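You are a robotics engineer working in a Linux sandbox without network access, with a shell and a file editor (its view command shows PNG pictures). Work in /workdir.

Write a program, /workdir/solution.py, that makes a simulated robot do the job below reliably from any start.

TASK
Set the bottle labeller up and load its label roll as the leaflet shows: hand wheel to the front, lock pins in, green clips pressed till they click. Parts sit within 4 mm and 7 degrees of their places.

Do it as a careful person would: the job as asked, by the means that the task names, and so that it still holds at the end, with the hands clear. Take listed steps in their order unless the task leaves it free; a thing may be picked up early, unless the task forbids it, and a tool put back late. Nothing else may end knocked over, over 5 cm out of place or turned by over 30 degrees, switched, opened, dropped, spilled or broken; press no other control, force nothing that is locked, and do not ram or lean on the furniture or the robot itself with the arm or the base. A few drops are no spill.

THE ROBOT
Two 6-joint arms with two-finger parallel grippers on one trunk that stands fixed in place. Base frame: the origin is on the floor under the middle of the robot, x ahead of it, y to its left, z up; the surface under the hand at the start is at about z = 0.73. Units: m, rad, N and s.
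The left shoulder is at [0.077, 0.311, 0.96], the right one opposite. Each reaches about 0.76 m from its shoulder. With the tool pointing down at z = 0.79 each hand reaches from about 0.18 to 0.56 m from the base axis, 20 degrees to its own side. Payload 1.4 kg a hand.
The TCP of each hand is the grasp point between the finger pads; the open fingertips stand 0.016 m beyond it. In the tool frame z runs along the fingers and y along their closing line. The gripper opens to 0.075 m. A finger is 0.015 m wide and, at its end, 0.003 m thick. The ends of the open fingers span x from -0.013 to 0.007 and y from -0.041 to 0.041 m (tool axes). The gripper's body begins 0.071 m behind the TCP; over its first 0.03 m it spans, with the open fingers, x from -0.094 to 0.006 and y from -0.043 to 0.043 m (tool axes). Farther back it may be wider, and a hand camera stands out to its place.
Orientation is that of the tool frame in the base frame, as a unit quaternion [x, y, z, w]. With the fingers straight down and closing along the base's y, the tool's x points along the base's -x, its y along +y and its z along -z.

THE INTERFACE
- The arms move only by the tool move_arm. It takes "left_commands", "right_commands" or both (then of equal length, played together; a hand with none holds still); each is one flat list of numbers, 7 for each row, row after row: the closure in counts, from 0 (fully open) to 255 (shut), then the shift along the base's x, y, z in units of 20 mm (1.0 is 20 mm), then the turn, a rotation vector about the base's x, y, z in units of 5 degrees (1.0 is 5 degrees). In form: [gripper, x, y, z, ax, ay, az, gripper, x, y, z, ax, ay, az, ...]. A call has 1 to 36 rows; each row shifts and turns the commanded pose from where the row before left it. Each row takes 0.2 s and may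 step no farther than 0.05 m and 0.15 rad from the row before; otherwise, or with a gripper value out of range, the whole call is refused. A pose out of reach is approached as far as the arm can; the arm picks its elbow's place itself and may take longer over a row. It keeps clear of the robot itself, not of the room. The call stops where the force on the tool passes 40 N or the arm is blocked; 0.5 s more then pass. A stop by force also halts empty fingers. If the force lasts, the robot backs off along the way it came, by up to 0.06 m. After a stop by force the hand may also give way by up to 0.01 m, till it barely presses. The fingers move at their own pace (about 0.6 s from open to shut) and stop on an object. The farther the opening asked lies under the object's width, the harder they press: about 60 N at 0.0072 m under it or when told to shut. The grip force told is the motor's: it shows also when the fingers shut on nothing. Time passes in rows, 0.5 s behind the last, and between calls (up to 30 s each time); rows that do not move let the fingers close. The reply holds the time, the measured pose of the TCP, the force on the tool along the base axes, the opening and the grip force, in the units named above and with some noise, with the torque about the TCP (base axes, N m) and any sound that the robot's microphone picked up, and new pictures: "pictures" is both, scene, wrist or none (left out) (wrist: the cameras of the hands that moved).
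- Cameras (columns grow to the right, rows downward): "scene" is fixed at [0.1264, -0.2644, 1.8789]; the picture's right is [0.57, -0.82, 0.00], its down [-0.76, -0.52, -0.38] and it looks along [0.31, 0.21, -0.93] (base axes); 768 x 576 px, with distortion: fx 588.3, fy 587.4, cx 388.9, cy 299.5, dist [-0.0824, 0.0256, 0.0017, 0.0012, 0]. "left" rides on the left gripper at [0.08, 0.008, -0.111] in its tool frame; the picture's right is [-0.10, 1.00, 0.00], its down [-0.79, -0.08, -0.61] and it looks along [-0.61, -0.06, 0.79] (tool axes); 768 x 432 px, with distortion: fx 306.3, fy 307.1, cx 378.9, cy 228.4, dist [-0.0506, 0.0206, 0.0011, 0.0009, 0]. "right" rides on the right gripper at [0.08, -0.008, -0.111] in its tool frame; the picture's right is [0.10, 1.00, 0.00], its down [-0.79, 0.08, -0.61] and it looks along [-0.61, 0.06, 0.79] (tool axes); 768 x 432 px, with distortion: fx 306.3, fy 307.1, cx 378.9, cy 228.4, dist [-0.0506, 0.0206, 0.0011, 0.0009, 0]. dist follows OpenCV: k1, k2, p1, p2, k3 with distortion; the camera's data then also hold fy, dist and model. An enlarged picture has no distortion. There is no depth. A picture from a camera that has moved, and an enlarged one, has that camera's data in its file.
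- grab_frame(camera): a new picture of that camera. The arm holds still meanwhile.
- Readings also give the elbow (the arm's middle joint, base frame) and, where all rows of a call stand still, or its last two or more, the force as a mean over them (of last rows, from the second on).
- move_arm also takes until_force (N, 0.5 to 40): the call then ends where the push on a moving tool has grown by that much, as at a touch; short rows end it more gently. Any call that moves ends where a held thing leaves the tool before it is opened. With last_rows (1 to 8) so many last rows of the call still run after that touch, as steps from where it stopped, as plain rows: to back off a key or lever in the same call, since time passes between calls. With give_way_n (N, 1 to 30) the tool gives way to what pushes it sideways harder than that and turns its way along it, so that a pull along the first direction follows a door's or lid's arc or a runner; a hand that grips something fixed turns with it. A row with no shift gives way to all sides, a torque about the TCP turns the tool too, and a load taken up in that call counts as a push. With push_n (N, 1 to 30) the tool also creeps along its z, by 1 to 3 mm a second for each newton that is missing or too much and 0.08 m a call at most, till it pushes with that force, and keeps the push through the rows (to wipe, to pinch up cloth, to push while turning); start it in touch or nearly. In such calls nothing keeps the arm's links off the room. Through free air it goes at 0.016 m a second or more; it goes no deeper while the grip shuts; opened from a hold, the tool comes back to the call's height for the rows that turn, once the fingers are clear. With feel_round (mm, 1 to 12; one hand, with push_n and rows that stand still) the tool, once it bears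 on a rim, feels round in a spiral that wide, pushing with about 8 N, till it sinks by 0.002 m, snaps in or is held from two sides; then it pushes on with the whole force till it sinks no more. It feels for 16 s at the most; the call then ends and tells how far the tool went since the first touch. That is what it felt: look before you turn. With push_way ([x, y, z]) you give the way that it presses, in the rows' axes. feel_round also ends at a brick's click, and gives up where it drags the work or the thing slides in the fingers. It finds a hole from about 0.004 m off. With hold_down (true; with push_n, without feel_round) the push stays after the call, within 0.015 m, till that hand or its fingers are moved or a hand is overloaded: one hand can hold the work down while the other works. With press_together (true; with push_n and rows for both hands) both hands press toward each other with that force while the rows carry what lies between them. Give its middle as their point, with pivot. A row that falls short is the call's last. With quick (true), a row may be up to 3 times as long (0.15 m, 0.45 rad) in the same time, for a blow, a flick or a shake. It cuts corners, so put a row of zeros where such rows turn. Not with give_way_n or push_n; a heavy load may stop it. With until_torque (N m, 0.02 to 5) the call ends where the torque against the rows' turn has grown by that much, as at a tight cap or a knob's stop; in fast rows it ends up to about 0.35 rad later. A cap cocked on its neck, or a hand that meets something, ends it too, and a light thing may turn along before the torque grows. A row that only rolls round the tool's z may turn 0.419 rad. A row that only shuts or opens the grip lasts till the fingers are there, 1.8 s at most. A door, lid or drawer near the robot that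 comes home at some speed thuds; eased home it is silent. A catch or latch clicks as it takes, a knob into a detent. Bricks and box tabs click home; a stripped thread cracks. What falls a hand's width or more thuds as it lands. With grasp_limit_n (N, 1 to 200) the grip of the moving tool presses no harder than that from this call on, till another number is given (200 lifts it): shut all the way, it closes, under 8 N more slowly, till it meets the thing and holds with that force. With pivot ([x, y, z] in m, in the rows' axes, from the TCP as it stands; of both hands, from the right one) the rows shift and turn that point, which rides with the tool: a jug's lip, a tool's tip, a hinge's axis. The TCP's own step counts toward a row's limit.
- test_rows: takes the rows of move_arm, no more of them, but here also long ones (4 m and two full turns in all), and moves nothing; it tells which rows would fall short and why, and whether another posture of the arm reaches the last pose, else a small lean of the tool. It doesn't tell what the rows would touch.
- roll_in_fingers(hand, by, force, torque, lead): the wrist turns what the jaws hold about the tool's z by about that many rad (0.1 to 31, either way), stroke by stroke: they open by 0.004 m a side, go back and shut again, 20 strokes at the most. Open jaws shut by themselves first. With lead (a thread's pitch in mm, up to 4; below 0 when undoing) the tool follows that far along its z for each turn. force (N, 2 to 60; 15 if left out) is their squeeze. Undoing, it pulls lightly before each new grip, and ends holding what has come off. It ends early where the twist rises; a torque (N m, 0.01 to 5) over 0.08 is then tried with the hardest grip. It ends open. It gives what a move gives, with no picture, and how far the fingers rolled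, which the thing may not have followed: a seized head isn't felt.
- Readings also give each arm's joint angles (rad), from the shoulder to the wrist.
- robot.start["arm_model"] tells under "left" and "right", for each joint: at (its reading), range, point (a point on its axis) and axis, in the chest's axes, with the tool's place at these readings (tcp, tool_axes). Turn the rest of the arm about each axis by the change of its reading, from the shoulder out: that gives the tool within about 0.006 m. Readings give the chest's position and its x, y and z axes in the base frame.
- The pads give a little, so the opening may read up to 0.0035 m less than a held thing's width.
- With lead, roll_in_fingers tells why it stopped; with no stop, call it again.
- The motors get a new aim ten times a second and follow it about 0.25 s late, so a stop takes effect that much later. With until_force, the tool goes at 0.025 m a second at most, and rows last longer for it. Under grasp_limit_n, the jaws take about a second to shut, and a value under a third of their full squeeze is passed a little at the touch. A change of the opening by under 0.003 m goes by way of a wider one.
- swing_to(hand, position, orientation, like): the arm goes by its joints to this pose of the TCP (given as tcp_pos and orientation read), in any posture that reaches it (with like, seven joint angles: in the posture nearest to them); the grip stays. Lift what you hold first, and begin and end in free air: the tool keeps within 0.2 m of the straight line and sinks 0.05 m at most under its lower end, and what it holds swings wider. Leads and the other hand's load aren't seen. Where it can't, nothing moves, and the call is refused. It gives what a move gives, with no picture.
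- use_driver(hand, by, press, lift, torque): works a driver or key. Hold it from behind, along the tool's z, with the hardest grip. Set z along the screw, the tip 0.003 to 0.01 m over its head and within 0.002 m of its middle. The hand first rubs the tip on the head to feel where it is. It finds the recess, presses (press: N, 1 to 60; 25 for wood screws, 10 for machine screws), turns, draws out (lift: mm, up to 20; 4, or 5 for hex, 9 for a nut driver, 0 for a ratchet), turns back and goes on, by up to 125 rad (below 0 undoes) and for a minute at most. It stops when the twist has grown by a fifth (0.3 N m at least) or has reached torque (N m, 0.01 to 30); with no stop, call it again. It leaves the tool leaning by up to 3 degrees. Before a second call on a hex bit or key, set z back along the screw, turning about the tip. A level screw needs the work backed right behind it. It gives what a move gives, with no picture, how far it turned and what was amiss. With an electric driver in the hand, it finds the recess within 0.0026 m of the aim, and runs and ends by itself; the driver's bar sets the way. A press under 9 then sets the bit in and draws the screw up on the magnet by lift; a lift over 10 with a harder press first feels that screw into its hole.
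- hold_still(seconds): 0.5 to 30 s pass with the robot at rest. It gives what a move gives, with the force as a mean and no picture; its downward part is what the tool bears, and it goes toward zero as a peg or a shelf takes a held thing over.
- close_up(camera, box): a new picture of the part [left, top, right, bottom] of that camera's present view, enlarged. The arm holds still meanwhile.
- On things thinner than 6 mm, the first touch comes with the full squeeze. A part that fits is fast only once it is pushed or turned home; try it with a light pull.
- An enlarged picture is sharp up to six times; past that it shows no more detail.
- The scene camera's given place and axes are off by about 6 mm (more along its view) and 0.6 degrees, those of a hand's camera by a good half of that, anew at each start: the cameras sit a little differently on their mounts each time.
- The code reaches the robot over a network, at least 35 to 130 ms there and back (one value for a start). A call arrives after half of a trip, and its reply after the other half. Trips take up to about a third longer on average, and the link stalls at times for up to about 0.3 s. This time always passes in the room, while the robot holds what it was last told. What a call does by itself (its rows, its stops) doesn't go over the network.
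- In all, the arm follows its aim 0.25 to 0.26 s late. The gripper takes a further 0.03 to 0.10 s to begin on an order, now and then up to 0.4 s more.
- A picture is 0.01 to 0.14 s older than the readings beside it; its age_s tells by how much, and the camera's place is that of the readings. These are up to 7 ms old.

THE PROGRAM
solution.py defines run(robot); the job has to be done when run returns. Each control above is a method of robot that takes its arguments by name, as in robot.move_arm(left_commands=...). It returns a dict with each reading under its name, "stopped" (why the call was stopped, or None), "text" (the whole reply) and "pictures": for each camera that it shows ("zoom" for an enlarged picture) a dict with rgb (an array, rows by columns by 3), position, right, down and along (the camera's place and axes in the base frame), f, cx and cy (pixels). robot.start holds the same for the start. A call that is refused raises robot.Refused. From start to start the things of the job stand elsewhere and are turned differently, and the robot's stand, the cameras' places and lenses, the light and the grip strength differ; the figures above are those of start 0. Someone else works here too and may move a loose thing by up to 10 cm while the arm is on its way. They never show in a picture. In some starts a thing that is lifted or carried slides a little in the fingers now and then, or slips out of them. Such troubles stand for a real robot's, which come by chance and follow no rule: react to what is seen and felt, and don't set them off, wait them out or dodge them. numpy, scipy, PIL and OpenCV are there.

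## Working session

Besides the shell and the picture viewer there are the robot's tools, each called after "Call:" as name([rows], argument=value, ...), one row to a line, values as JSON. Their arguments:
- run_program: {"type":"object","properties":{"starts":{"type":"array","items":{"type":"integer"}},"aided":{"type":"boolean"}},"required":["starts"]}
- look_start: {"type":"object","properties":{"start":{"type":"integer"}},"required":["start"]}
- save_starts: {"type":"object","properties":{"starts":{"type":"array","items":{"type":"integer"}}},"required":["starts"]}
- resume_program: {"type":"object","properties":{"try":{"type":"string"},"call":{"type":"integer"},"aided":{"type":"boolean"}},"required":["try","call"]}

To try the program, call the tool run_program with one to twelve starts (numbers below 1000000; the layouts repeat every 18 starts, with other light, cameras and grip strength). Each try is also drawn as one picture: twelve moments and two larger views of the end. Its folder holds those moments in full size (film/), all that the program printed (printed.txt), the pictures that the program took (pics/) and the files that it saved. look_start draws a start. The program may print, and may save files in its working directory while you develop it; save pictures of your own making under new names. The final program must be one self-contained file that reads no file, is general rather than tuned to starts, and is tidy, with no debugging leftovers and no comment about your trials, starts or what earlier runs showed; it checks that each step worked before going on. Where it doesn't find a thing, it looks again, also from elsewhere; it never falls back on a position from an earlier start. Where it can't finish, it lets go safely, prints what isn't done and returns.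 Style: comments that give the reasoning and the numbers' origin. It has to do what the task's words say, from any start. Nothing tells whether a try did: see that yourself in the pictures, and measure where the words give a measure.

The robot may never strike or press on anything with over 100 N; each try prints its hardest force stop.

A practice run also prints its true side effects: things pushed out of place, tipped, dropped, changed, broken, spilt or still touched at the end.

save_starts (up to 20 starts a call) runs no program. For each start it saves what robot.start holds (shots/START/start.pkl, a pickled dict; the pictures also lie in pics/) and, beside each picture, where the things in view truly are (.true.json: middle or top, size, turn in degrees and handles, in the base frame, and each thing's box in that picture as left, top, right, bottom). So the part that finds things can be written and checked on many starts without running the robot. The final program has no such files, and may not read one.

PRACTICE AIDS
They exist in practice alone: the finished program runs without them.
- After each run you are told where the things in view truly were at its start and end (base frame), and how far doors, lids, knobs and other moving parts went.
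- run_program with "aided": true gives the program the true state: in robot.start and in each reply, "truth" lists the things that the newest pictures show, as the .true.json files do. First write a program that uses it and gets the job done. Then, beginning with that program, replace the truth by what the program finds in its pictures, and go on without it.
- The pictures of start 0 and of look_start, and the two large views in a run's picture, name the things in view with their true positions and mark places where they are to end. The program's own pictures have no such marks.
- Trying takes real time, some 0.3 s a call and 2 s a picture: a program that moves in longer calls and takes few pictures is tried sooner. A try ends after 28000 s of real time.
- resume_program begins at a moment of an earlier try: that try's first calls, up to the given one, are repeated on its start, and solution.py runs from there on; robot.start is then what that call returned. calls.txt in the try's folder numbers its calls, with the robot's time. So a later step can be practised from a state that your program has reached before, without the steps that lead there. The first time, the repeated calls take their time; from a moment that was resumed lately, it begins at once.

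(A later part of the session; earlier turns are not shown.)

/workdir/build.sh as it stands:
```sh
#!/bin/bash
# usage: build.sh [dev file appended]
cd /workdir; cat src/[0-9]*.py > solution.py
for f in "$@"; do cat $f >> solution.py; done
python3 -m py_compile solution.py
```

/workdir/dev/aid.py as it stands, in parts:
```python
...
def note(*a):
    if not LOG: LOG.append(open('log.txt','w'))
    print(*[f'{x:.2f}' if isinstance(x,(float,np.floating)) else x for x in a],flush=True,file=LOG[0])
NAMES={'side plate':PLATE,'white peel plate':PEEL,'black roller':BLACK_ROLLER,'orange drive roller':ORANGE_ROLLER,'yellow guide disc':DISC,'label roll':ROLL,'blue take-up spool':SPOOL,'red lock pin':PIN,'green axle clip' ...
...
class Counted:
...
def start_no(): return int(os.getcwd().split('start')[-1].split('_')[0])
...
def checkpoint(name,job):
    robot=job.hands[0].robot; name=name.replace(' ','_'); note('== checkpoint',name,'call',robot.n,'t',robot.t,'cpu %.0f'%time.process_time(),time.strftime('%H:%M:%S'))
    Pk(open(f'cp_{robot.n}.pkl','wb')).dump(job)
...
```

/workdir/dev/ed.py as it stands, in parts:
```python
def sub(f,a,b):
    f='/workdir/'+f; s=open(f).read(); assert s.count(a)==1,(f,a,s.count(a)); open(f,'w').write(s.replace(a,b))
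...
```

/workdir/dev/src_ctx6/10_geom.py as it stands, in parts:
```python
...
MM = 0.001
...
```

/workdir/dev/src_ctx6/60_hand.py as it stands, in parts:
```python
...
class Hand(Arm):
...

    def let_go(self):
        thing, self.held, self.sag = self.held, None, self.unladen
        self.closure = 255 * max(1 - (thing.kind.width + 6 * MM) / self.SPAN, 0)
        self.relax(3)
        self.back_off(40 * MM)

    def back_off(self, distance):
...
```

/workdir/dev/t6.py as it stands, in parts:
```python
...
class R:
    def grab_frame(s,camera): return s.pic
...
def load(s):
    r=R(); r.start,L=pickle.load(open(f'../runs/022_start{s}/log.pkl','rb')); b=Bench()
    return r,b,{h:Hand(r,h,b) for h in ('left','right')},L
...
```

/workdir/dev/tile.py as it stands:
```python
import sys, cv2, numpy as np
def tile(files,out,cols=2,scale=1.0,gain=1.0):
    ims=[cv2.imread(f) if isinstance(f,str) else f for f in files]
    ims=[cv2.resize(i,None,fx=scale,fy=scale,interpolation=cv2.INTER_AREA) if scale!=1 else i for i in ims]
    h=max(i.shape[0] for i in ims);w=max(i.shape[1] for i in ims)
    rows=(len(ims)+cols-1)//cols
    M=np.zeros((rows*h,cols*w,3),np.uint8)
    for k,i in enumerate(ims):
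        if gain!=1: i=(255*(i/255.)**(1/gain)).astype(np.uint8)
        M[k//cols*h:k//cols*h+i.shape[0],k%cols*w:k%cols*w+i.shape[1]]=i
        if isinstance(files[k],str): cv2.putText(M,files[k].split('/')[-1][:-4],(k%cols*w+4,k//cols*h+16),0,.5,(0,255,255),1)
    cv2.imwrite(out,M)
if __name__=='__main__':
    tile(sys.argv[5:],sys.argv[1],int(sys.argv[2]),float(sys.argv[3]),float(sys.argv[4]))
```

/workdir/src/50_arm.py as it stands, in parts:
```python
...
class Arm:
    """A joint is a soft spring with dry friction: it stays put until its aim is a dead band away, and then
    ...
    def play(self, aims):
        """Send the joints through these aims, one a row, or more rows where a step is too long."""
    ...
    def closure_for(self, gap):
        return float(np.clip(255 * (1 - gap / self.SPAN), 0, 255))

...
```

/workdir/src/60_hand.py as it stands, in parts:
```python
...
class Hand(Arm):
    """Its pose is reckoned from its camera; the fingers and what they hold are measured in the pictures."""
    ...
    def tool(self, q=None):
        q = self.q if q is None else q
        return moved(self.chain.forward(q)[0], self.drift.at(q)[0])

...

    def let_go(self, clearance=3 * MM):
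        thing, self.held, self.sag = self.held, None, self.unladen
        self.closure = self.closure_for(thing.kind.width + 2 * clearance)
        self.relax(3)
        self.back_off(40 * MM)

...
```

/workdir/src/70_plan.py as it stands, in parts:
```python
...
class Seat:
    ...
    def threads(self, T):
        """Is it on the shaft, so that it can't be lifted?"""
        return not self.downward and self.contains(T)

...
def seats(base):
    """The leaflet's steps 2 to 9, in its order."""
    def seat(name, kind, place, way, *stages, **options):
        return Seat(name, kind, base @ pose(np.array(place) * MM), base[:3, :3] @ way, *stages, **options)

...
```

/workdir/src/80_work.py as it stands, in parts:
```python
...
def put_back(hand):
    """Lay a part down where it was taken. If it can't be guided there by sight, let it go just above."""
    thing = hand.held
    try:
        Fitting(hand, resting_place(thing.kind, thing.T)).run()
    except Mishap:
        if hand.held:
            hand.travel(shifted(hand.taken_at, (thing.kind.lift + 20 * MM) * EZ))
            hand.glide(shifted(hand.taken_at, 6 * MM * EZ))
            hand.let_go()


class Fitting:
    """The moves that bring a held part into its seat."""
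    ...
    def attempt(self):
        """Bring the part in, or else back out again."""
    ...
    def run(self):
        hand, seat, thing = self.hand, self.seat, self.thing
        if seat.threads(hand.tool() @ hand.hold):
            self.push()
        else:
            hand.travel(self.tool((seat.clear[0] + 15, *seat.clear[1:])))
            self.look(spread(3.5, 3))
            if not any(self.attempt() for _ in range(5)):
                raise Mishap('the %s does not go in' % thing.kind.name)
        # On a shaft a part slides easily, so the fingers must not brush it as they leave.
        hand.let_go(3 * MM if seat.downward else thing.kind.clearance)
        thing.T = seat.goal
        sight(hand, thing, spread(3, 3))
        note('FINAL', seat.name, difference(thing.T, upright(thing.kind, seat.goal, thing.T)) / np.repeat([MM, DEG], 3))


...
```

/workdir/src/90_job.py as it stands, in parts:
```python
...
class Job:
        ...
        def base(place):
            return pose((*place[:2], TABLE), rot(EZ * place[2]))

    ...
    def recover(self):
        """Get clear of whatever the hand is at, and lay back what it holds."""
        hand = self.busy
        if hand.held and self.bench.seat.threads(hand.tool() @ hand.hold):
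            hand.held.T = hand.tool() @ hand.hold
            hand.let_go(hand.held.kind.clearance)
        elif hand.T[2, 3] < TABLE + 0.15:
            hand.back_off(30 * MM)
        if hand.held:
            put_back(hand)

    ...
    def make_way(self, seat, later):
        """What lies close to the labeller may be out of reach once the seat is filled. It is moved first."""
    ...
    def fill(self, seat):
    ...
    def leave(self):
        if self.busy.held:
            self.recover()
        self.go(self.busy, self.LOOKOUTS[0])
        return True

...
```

```bash
cd /workdir; awk '/p_rear_clip/{f=1} /p_label_roll/{f=0} f' runs/031_start107/log.txt | grep -v -E "^(held|bearings|fingers|ways|   truth|close)" | sed -e 's/  */ /g; s/\[ /[/g' | cut -c1-140; ls runs/031_start107/film runs/034_start107/film
```

```text
== checkpoint p_rear_clip call 410 t 540.50 cpu 157 23:03:23
route front clip 0.86 right front clip
plan 0.86 30.00
sight green clip 0.93 381 score 127.40 seen 0.78 tint 1.00 0.05 [613.6 -378.7 745.3] [0.3 0.1 0.1 0.5 -1.9 0.2]
 snap 56
plan 0.81 30.00
sight green clip 0.95 401 score 140.40 seen 0.77 tint 1.00 0.02 [613.8 -378.9 744.8] [0.2 0. -0.4 0.2 0. 0.5]
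 snap 57
gap 63.00 54.50
 snap 58
== checkpoint t_front_clip call 436 t 574.50 cpu 164 23:04:27
 snap 59
 snap 60
line up [-1.5 -2.3 18.4 0.2 -5.8 1. ]
 snap 61
line up [-0.8 1.5 10.8 0.2 -5.6 0.1]
 snap 62
line up [-0.5 0.1 11. -0.2 -5.7 -0.1]
engaged [-0.9 0.4 2.7 -0.5 -4.9 0. ]
shoved 1 5 -6 0.5 [1.1 -1.8 2.8 -0.5 -5.4 0.1]
shoved 1 5 -6 0.5 [1.5 1.2 3.3 -0.3 -5.5 0.3]
shoved 1 5 -6 0.5 [2.8 -1.4 3.6 -0.4 -5.7 0. ]
shoved 0 0 0 1.5 [0.5 -1. 2.7 -0.7 -1.1 0.3]
shoved 0 0 0 3.0 [0. -1. 2. -0.4 -0.4 0.4]
shoved -1 0 0 4.0 [-0.9 0.9 1.3 -0.3 -0.2 0.5]
 snap 63
seen [0.9 0.5 3.6 0.1 -2.6 0.7]
sight green clip 0.98 410 score 154.00 seen 0.79 tint 1.00 0.07 [458.5 -229.8 797.7] [0.3 0.5 1.2 0.3 -1.8 -0.1]
 snap 64
FINAL front clip [0.3 0.5 1.2 0.3 -1.8 -0.1]
HEARD 'snap'
press 1.50 [0.9, -1.0, 7.2] [-1.5 0.7 -0.9]
sight green clip 0.94 411 score 140.40 seen 0.79 tint 1.00 0.05 [458.3 -230.1 796. ] [-0.2 -0.3 -1.6 0.5 0.3 0.5]
 snap 65
PRESSED True [458.3 -230.1 796. ]
== checkpoint p_front_clip call 483 t 627.20 cpu 175 23:06:37
route inner disc 1.07 left inner disc
plan 0.57 35.00
sight guide disc 0.94 498 score 169.20 seen 0.86 tint 0.89 0.00 [388.4 225.8 771.3] [1.8 -0.6 -0.3 -0. -0.2 -0.1]
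 snap 66
sight label roll 0.90 501 score 152.40 seen 0.89 tint 0.20 0.51 [436.3 118.2 765.9] [3.4 -1.9 0.2 0. -0.1 -0. ]
plan 0.57 35.00
sight guide disc 0.95 504 score 174.60 seen 0.85 tint 0.88 0.01 [388.6 226.2 771.2] [0.3 0.4 -0.2 -0. -0.1 -0.3]
 snap 67
gap 67.30 55.00
 snap 68
== checkpoint t_inner_disc call 502 t 657.70 cpu 182 23:07:37
 snap 69
 snap 70
line up [-87.7 2. -0.8 0. 1.9 -0.6]
 snap 71
line up [-79.2 0.3 -0.7 -0. 0.4 0.1]
shoved 71 0 0 1.5 [-67.4 1.1 -0.5 -0. -0.5 0.7]
shoved 42 0 0 1.5 [-36.8 0.7 0.1 -0. -1.2 1. ]
shoved 12 0 0 1.5 [-5.6 0.7 0.8 -0. -1.5 1.1]
shoved 0 0 0 1.5 [-0.1 0.7 1.3 -0. -0.7 0.2]
shoved -2 0 0 2.0 [0.7 1.1 1.4 -0. -0.6 -0.1]
 snap 72
seen [-2.6 -0.3 -0.4 0. 2.7 0.2]
sight guide disc 0.99 419 score 164.60 seen 0.69 tint 1.00 0.00 [535. -10.1 814.3] [-6. -0. -0.9 -0. -1.6 -2. ]
 snap 73
FINAL inner disc [-6. -0. -0.9 -0. -1.6 -2. ]
== checkpoint p_inner_disc call 524 t 686.00 cpu 188 23:09:01
route label roll 0.02 left label roll
plan 0.02 30.00
sight label roll 0.95 690 score 239.00 seen 0.96 tint 0.15 0.49 [434.9 117.6 765.4] [-0.5 1.1 -0.5 0. -0. 0.1]
 snap 74
sight guide disc 0.96 372 score 133.80 seen 0.86 tint 0.86 0.01 [466.7 221. 771.6] [1.6 0.4 -0. -0.1 -1.3 -0.3]
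plan 0.02 30.00
sight label roll 0.94 725 score 243.00 seen 0.97 tint 0.06 0.57 [434.6 117.7 765.8] [0.3 0.1 0. -0. 0.3 -0. ]
 snap 75
gap 55.30 55.10
 snap 76
== checkpoint t_label_roll call 540 t 708.10 cpu 193 23:09:53
STOPPED stopped in row 8 (left hand): the held thing left the tool; the commanded pose is now the measured one
MISHAP label roll the label roll slipped out of the fingers
== checkpoint m_label_roll call 541 t 711.10 cpu 193 23:09:59
sight label roll 0.47 108 score -13.80 seen 0.79 tint 0.03 0.00 [565.3 500.3 758.3] [-1.8 0.7 -1.2 -1.1 -0. -0.6]
sight label roll 0.95 497 score 175.80 seen 0.95 tint 0.22 0.43 [416.2 117.5 764.5] [0.8 0.8 -0.9 -0. 0.1 1.3]
FOUND label roll [415.1 117.6 765.7] TRUE
route label roll 0.02 left label roll
plan 0.02 30.00
sight label roll 0.95 706 score 246.40 seen 0.98 tint 0.14 0.43 [414.6 116.6 766.2] [-0.3 -1.1 0.5 0. 0.3 0.1]
 snap 77
sight guide disc 0.96 365 score 130.00 seen 0.86 tint 0.83 0.00 [466.7 220.8 771.8] [0.1 -0.2 0.2 -0. -0. 0.2]
plan 0.02 30.00
sight label roll 0.95 755 score 267.00 seen 1.00 tint 0.07 0.43 [414.4 116.9 766.5] [0. 0.2 0.3 0. 0.1 0.3]
 snap 78
gap 55.60 54.30
 snap 79
== checkpoint t_label_roll call 569 t 751.60 cpu 205 23:11:37
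 snap 80
 snap 81
line up [-81.5 0.2 -3.1 -0. -0.4 0.1]
 snap 82
line up [-71.8 1. -1.1 -0. -1.4 0. ]
 snap 83
line up [-72.1 0.7 -1.3 -0. -1.4 0.2]
 snap 84
line up [-73.2 -0.1 0. 0. -0.3 -0.2]
shoved 65 0 0 1.5 [-56.7 0. 0. -0. -1.4 0.8]
shoved 32 0 0 1.5 [-24.2 0.1 -1.2 -0. -1.9 1.2]
shoved 0 0 0 1.5 [1.1 0.6 -0.8 -0. -0.9 0.5]
shoved -2 0 0 2.0 [2.3 1.2 -1.7 -0. -0.6 -0.1]
 snap 85
seen [-0.7 0.3 -0.2 -0. -0.5 0. ]
sight label roll 0.99 402 score 156.80 seen 0.64 tint 0.16 0.59 [516.5 -9.9 815. ] [-0.5 -0.1 -0.2 -0. -1.6 -0.3]
 snap 86
FINAL label roll [-0.5 -0.1 -0.2 -0. -1.6 -0.3]
runs/031_start107/film:
00_0s.png
01_56s.png
02_122s.png
03_171s.png
04_245s.png
05_381s.png
06_529s.png
07_820s.png
08_959s.png
09_1130s.png
10_1404s.png
11_1623s.png

runs/034_start107/film:
00_0s.png
01_56s.png
02_93s.png
03_136s.png
04_170s.png
05_245s.png
06_305s.png
07_422s.png
08_528s.png
09_728s.png
10_862s.png
11_976s.png
```

```bash
cd /workdir; python3 dev/tile.py /tmp/a.png 3 0.7 1.3 runs/034_start107/film/{08,09,10,11}_*.png runs/031_start107/film/{07,08}_*.png; ls runs/034_start107/pics | head -50 | tr '\n' ' '; ls runs/034_start107/*.jpg | wc -l
```

```text
686_zoom.json 686_zoom.png 688_left.json 688_left.png 689_zoom.json 689_zoom.png 691_left.json 691_left.png 692_zoom.json 692_zoom.png 706_left.json 706_left.png 707_zoom.json 707_zoom.png 722_left.json 722_left.png 723_zoom.json 723_zoom.png 737_left.json 737_left.png 738_zoom.json 738_zoom.png 756_left.json 756_left.png 757_zoom.json 757_zoom.png 761_left.json 761_left.png 762_zoom.json 762_zoom.png 767_left.json 767_left.png 768_zoom.json 768_zoom.png 775_left.json 775_left.png 776_zoom.json 776_zoom.png 779_left.json 779_left.png 780_zoom.json 780_zoom.png 784_right.json 784_right.png 785_zoom.json 785_zoom.png 787_right.json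 787_right.png 788_zoom.json 788_zoom.png 14
```

View /tmp/a.png

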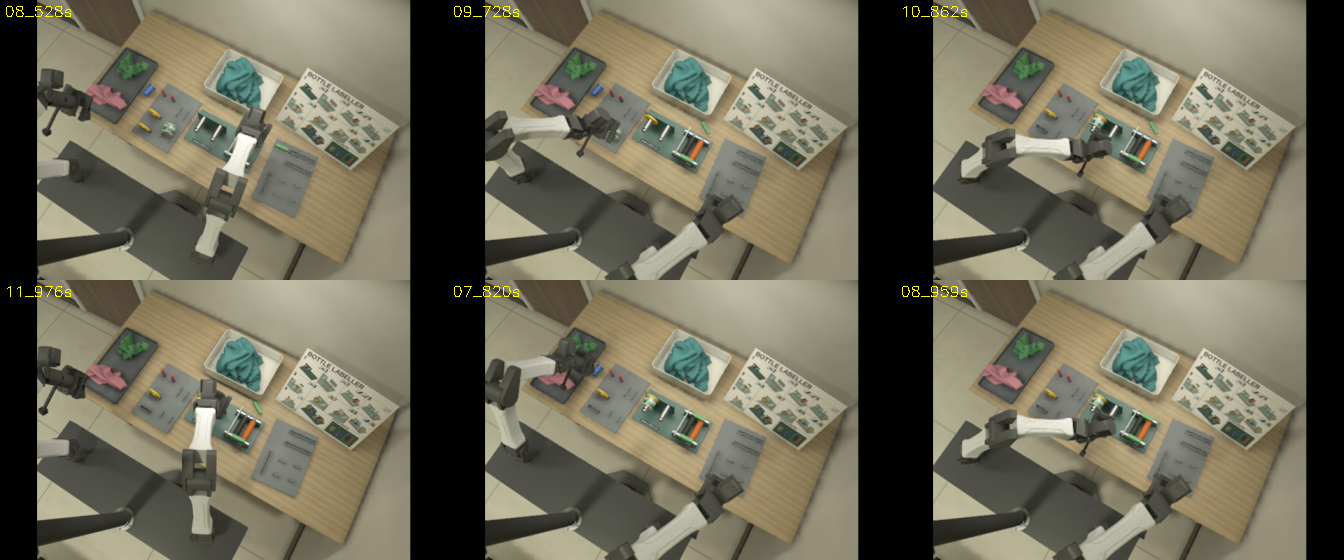

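```bash
cd /workdir; PYTHONPATH=dev python3 - <<'E'
from ed import *
sub('src/60_hand.py','''    def let_go(self, clearance=3 * MM):
        thing, self.held, self.sag = self.held, None, self.unladen
        self.closure''','''    def let_go(self):
        """Mostly there is little room to open. On a shaft there is more, and the leaving fingers would drag
        along whatever they brush."""
        clearance = 14 * MM if self.bench.seat.threads(self.tool() @ self.hold) else 3 * MM
        thing, self.held, self.sag = self.held, None, self.unladen
        self.closure''')
sub('src/80_work.py','''        # On a shaft a part slides easily, so the fingers must not brush it as they leave.
        hand.let_go(3 * MM if seat.downward else thing.kind.clearance)
''','''        hand.let_go()
''')
sub('src/90_job.py','hand.let_go(hand.held.kind.clearance)','hand.let_go()')
E
ls runs | awk -F_ '{print $1}' | uniq -c | tail -12 | tr '\n' ' '; echo; for r in 026 027 028 029 030; do for d in runs/${r}_start*; do [ -f $d/log.txt ] && echo $d $(awk '/^DROPPING/{printf "| %s%s ", $2,$3} /^FAILED/{printf "FAILED "}' $d/log.txt); done; done; python3 -c "
import json,glob
f=sorted(glob.glob('/workdir/shots/3/pics/*scene.true.json'))[0]; d=json.load(open(f)); print((d if isinstance(d,list) else d.get('things',d))[:2])"
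```

```text
      4 023       8 024      12 025       1 026       2 027       1 028       1 029       6 030      12 031       1 032       1 033       1 034 
runs/026_start14
runs/028_start14
runs/029_start17
runs/030_start14 | sideplate | orangeroller | spoolat | guidedisc
runs/030_start17 | sideplate | orangeroller | spoolat FAILED | guidedisc
runs/030_start3 | sideplate | greenclip FAILED | guidedisc FAILED | lockpin FAILED
runs/030_start4 | blackroller FAILED | greenclip FAILED | labelroll FAILED | lockpin FAILED
runs/030_start6 | sideplate | greenclip | guidedisc | lockpin FAILED
runs/030_start7 | blackroller | greenclip FAILED | labelroll
[{'name': 'yellow guide disc', 'centre': [0.428, 0.287, 0.772], 'size': [0.068, 0.008, 0.068], 'yaw': -94.0, 'tilt': 0, 'foot_top_z': [0.738, 0.806], 'box': [347, 462, 366, 497]}, {'name': 'yellow guide disc', 'centre': [0.508, 0.281, 0.772], 'size': [0.068, 0.008, 0.068], 'yaw': -94.0, 'tilt': 0, 'foot_top_z': [0.738, 0.806], 'box': [310, 445, 330, 480]}]
```

```bash
cd /workdir; cat > dev/drop.py <<'E'
DROPS={}
_follow=Hand.follow; _run=Fitting.run; _look=Fitting.look
def drop(self):
    kind=self.held.kind; note('DROPPING',kind.name,'at',self.T[:3,3]/MM); c=self.closure
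    self.closure=self.closure_for(kind.width+10*MM); Arm.play(self,[self.aim]*4); self.closure=c; Arm.play(self,[self.aim]*3)
    self.dropped=kind
    self.play([self.aim])
    note('NOT DROPPED')
def follow(self,postures):
    cut=getattr(self,'cut',None)
    if cut is not None and cut<=1 and self.held:
        self.cut=None; n=max(int(cut*len(postures)),1); _follow(self,postures[:n]); drop(self); return _follow(self,postures[n-1:])
    return _follow(self,postures)
def look(self,doubt):
    _look(self,doubt); h=self.hand
    if getattr(h,'cut',None) is not None and h.cut>1:
        h.cut-=1
        if h.cut<=1: h.cut=None; drop(h)
def frun(self):
    if self.seat.name in DROPS: self.hand.cut=DROPS.pop(self.seat.name)
    return _run(self)
Hand.follow=follow; Fitting.run=frun; Fitting.look=look
_search=Job.search
def search(self,kinds):
    _search(self,kinds)
    if len(kinds)==1:
        r=self.busy.robot.grab_frame(camera='scene')
        note('TRUTH',[(t['centre'],t['yaw'],t.get('tilt')) for t in r.get('truth',[]) if NAMES.get(t['name']) is kinds[0]])
Job.search=search
def assemble(self,first):
    steps=seats(self.bench.base.T); rng=np.random.default_rng(start_no()+SEED)
    for k in PICK(start_no()): DROPS[steps[k].name]=rng.uniform(.05,1) if rng.uniform()<.6 else rng.choice([2,3,4])
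    skip=set()
    for k,seat in enumerate(steps[first:],first):
        if k in skip: continue
        self.bench.seat=seat
        for h in self.hands: h.snapped=False
        self.attempt('making way', lambda: self.make_way(seat, steps[k + 1:]))
        if not self.attempt(seat.name,lambda: self.fill(seat)):
            note('FAILED',seat.name); print('FAILED',seat.name); self.attempt('leaving',self.leave)
            if k<2: skip|={2,3,4,5,6}
            if k==7: skip|={8,10}
        checkpoint('p_'+seat.name,self)
        if not DROPS: break
Job.assemble=assemble; Job.TRIES=5
SEED=0
PICK=lambda s:[(1,4,5,7,11),(2,6,8,9),(0,3,5,9,10)][s%3]
@guarded
def run(robot):
    Job(Counted(robot)).run()
E
./build.sh dev/aid.py dev/drop.py
```

```text
(no output)
```

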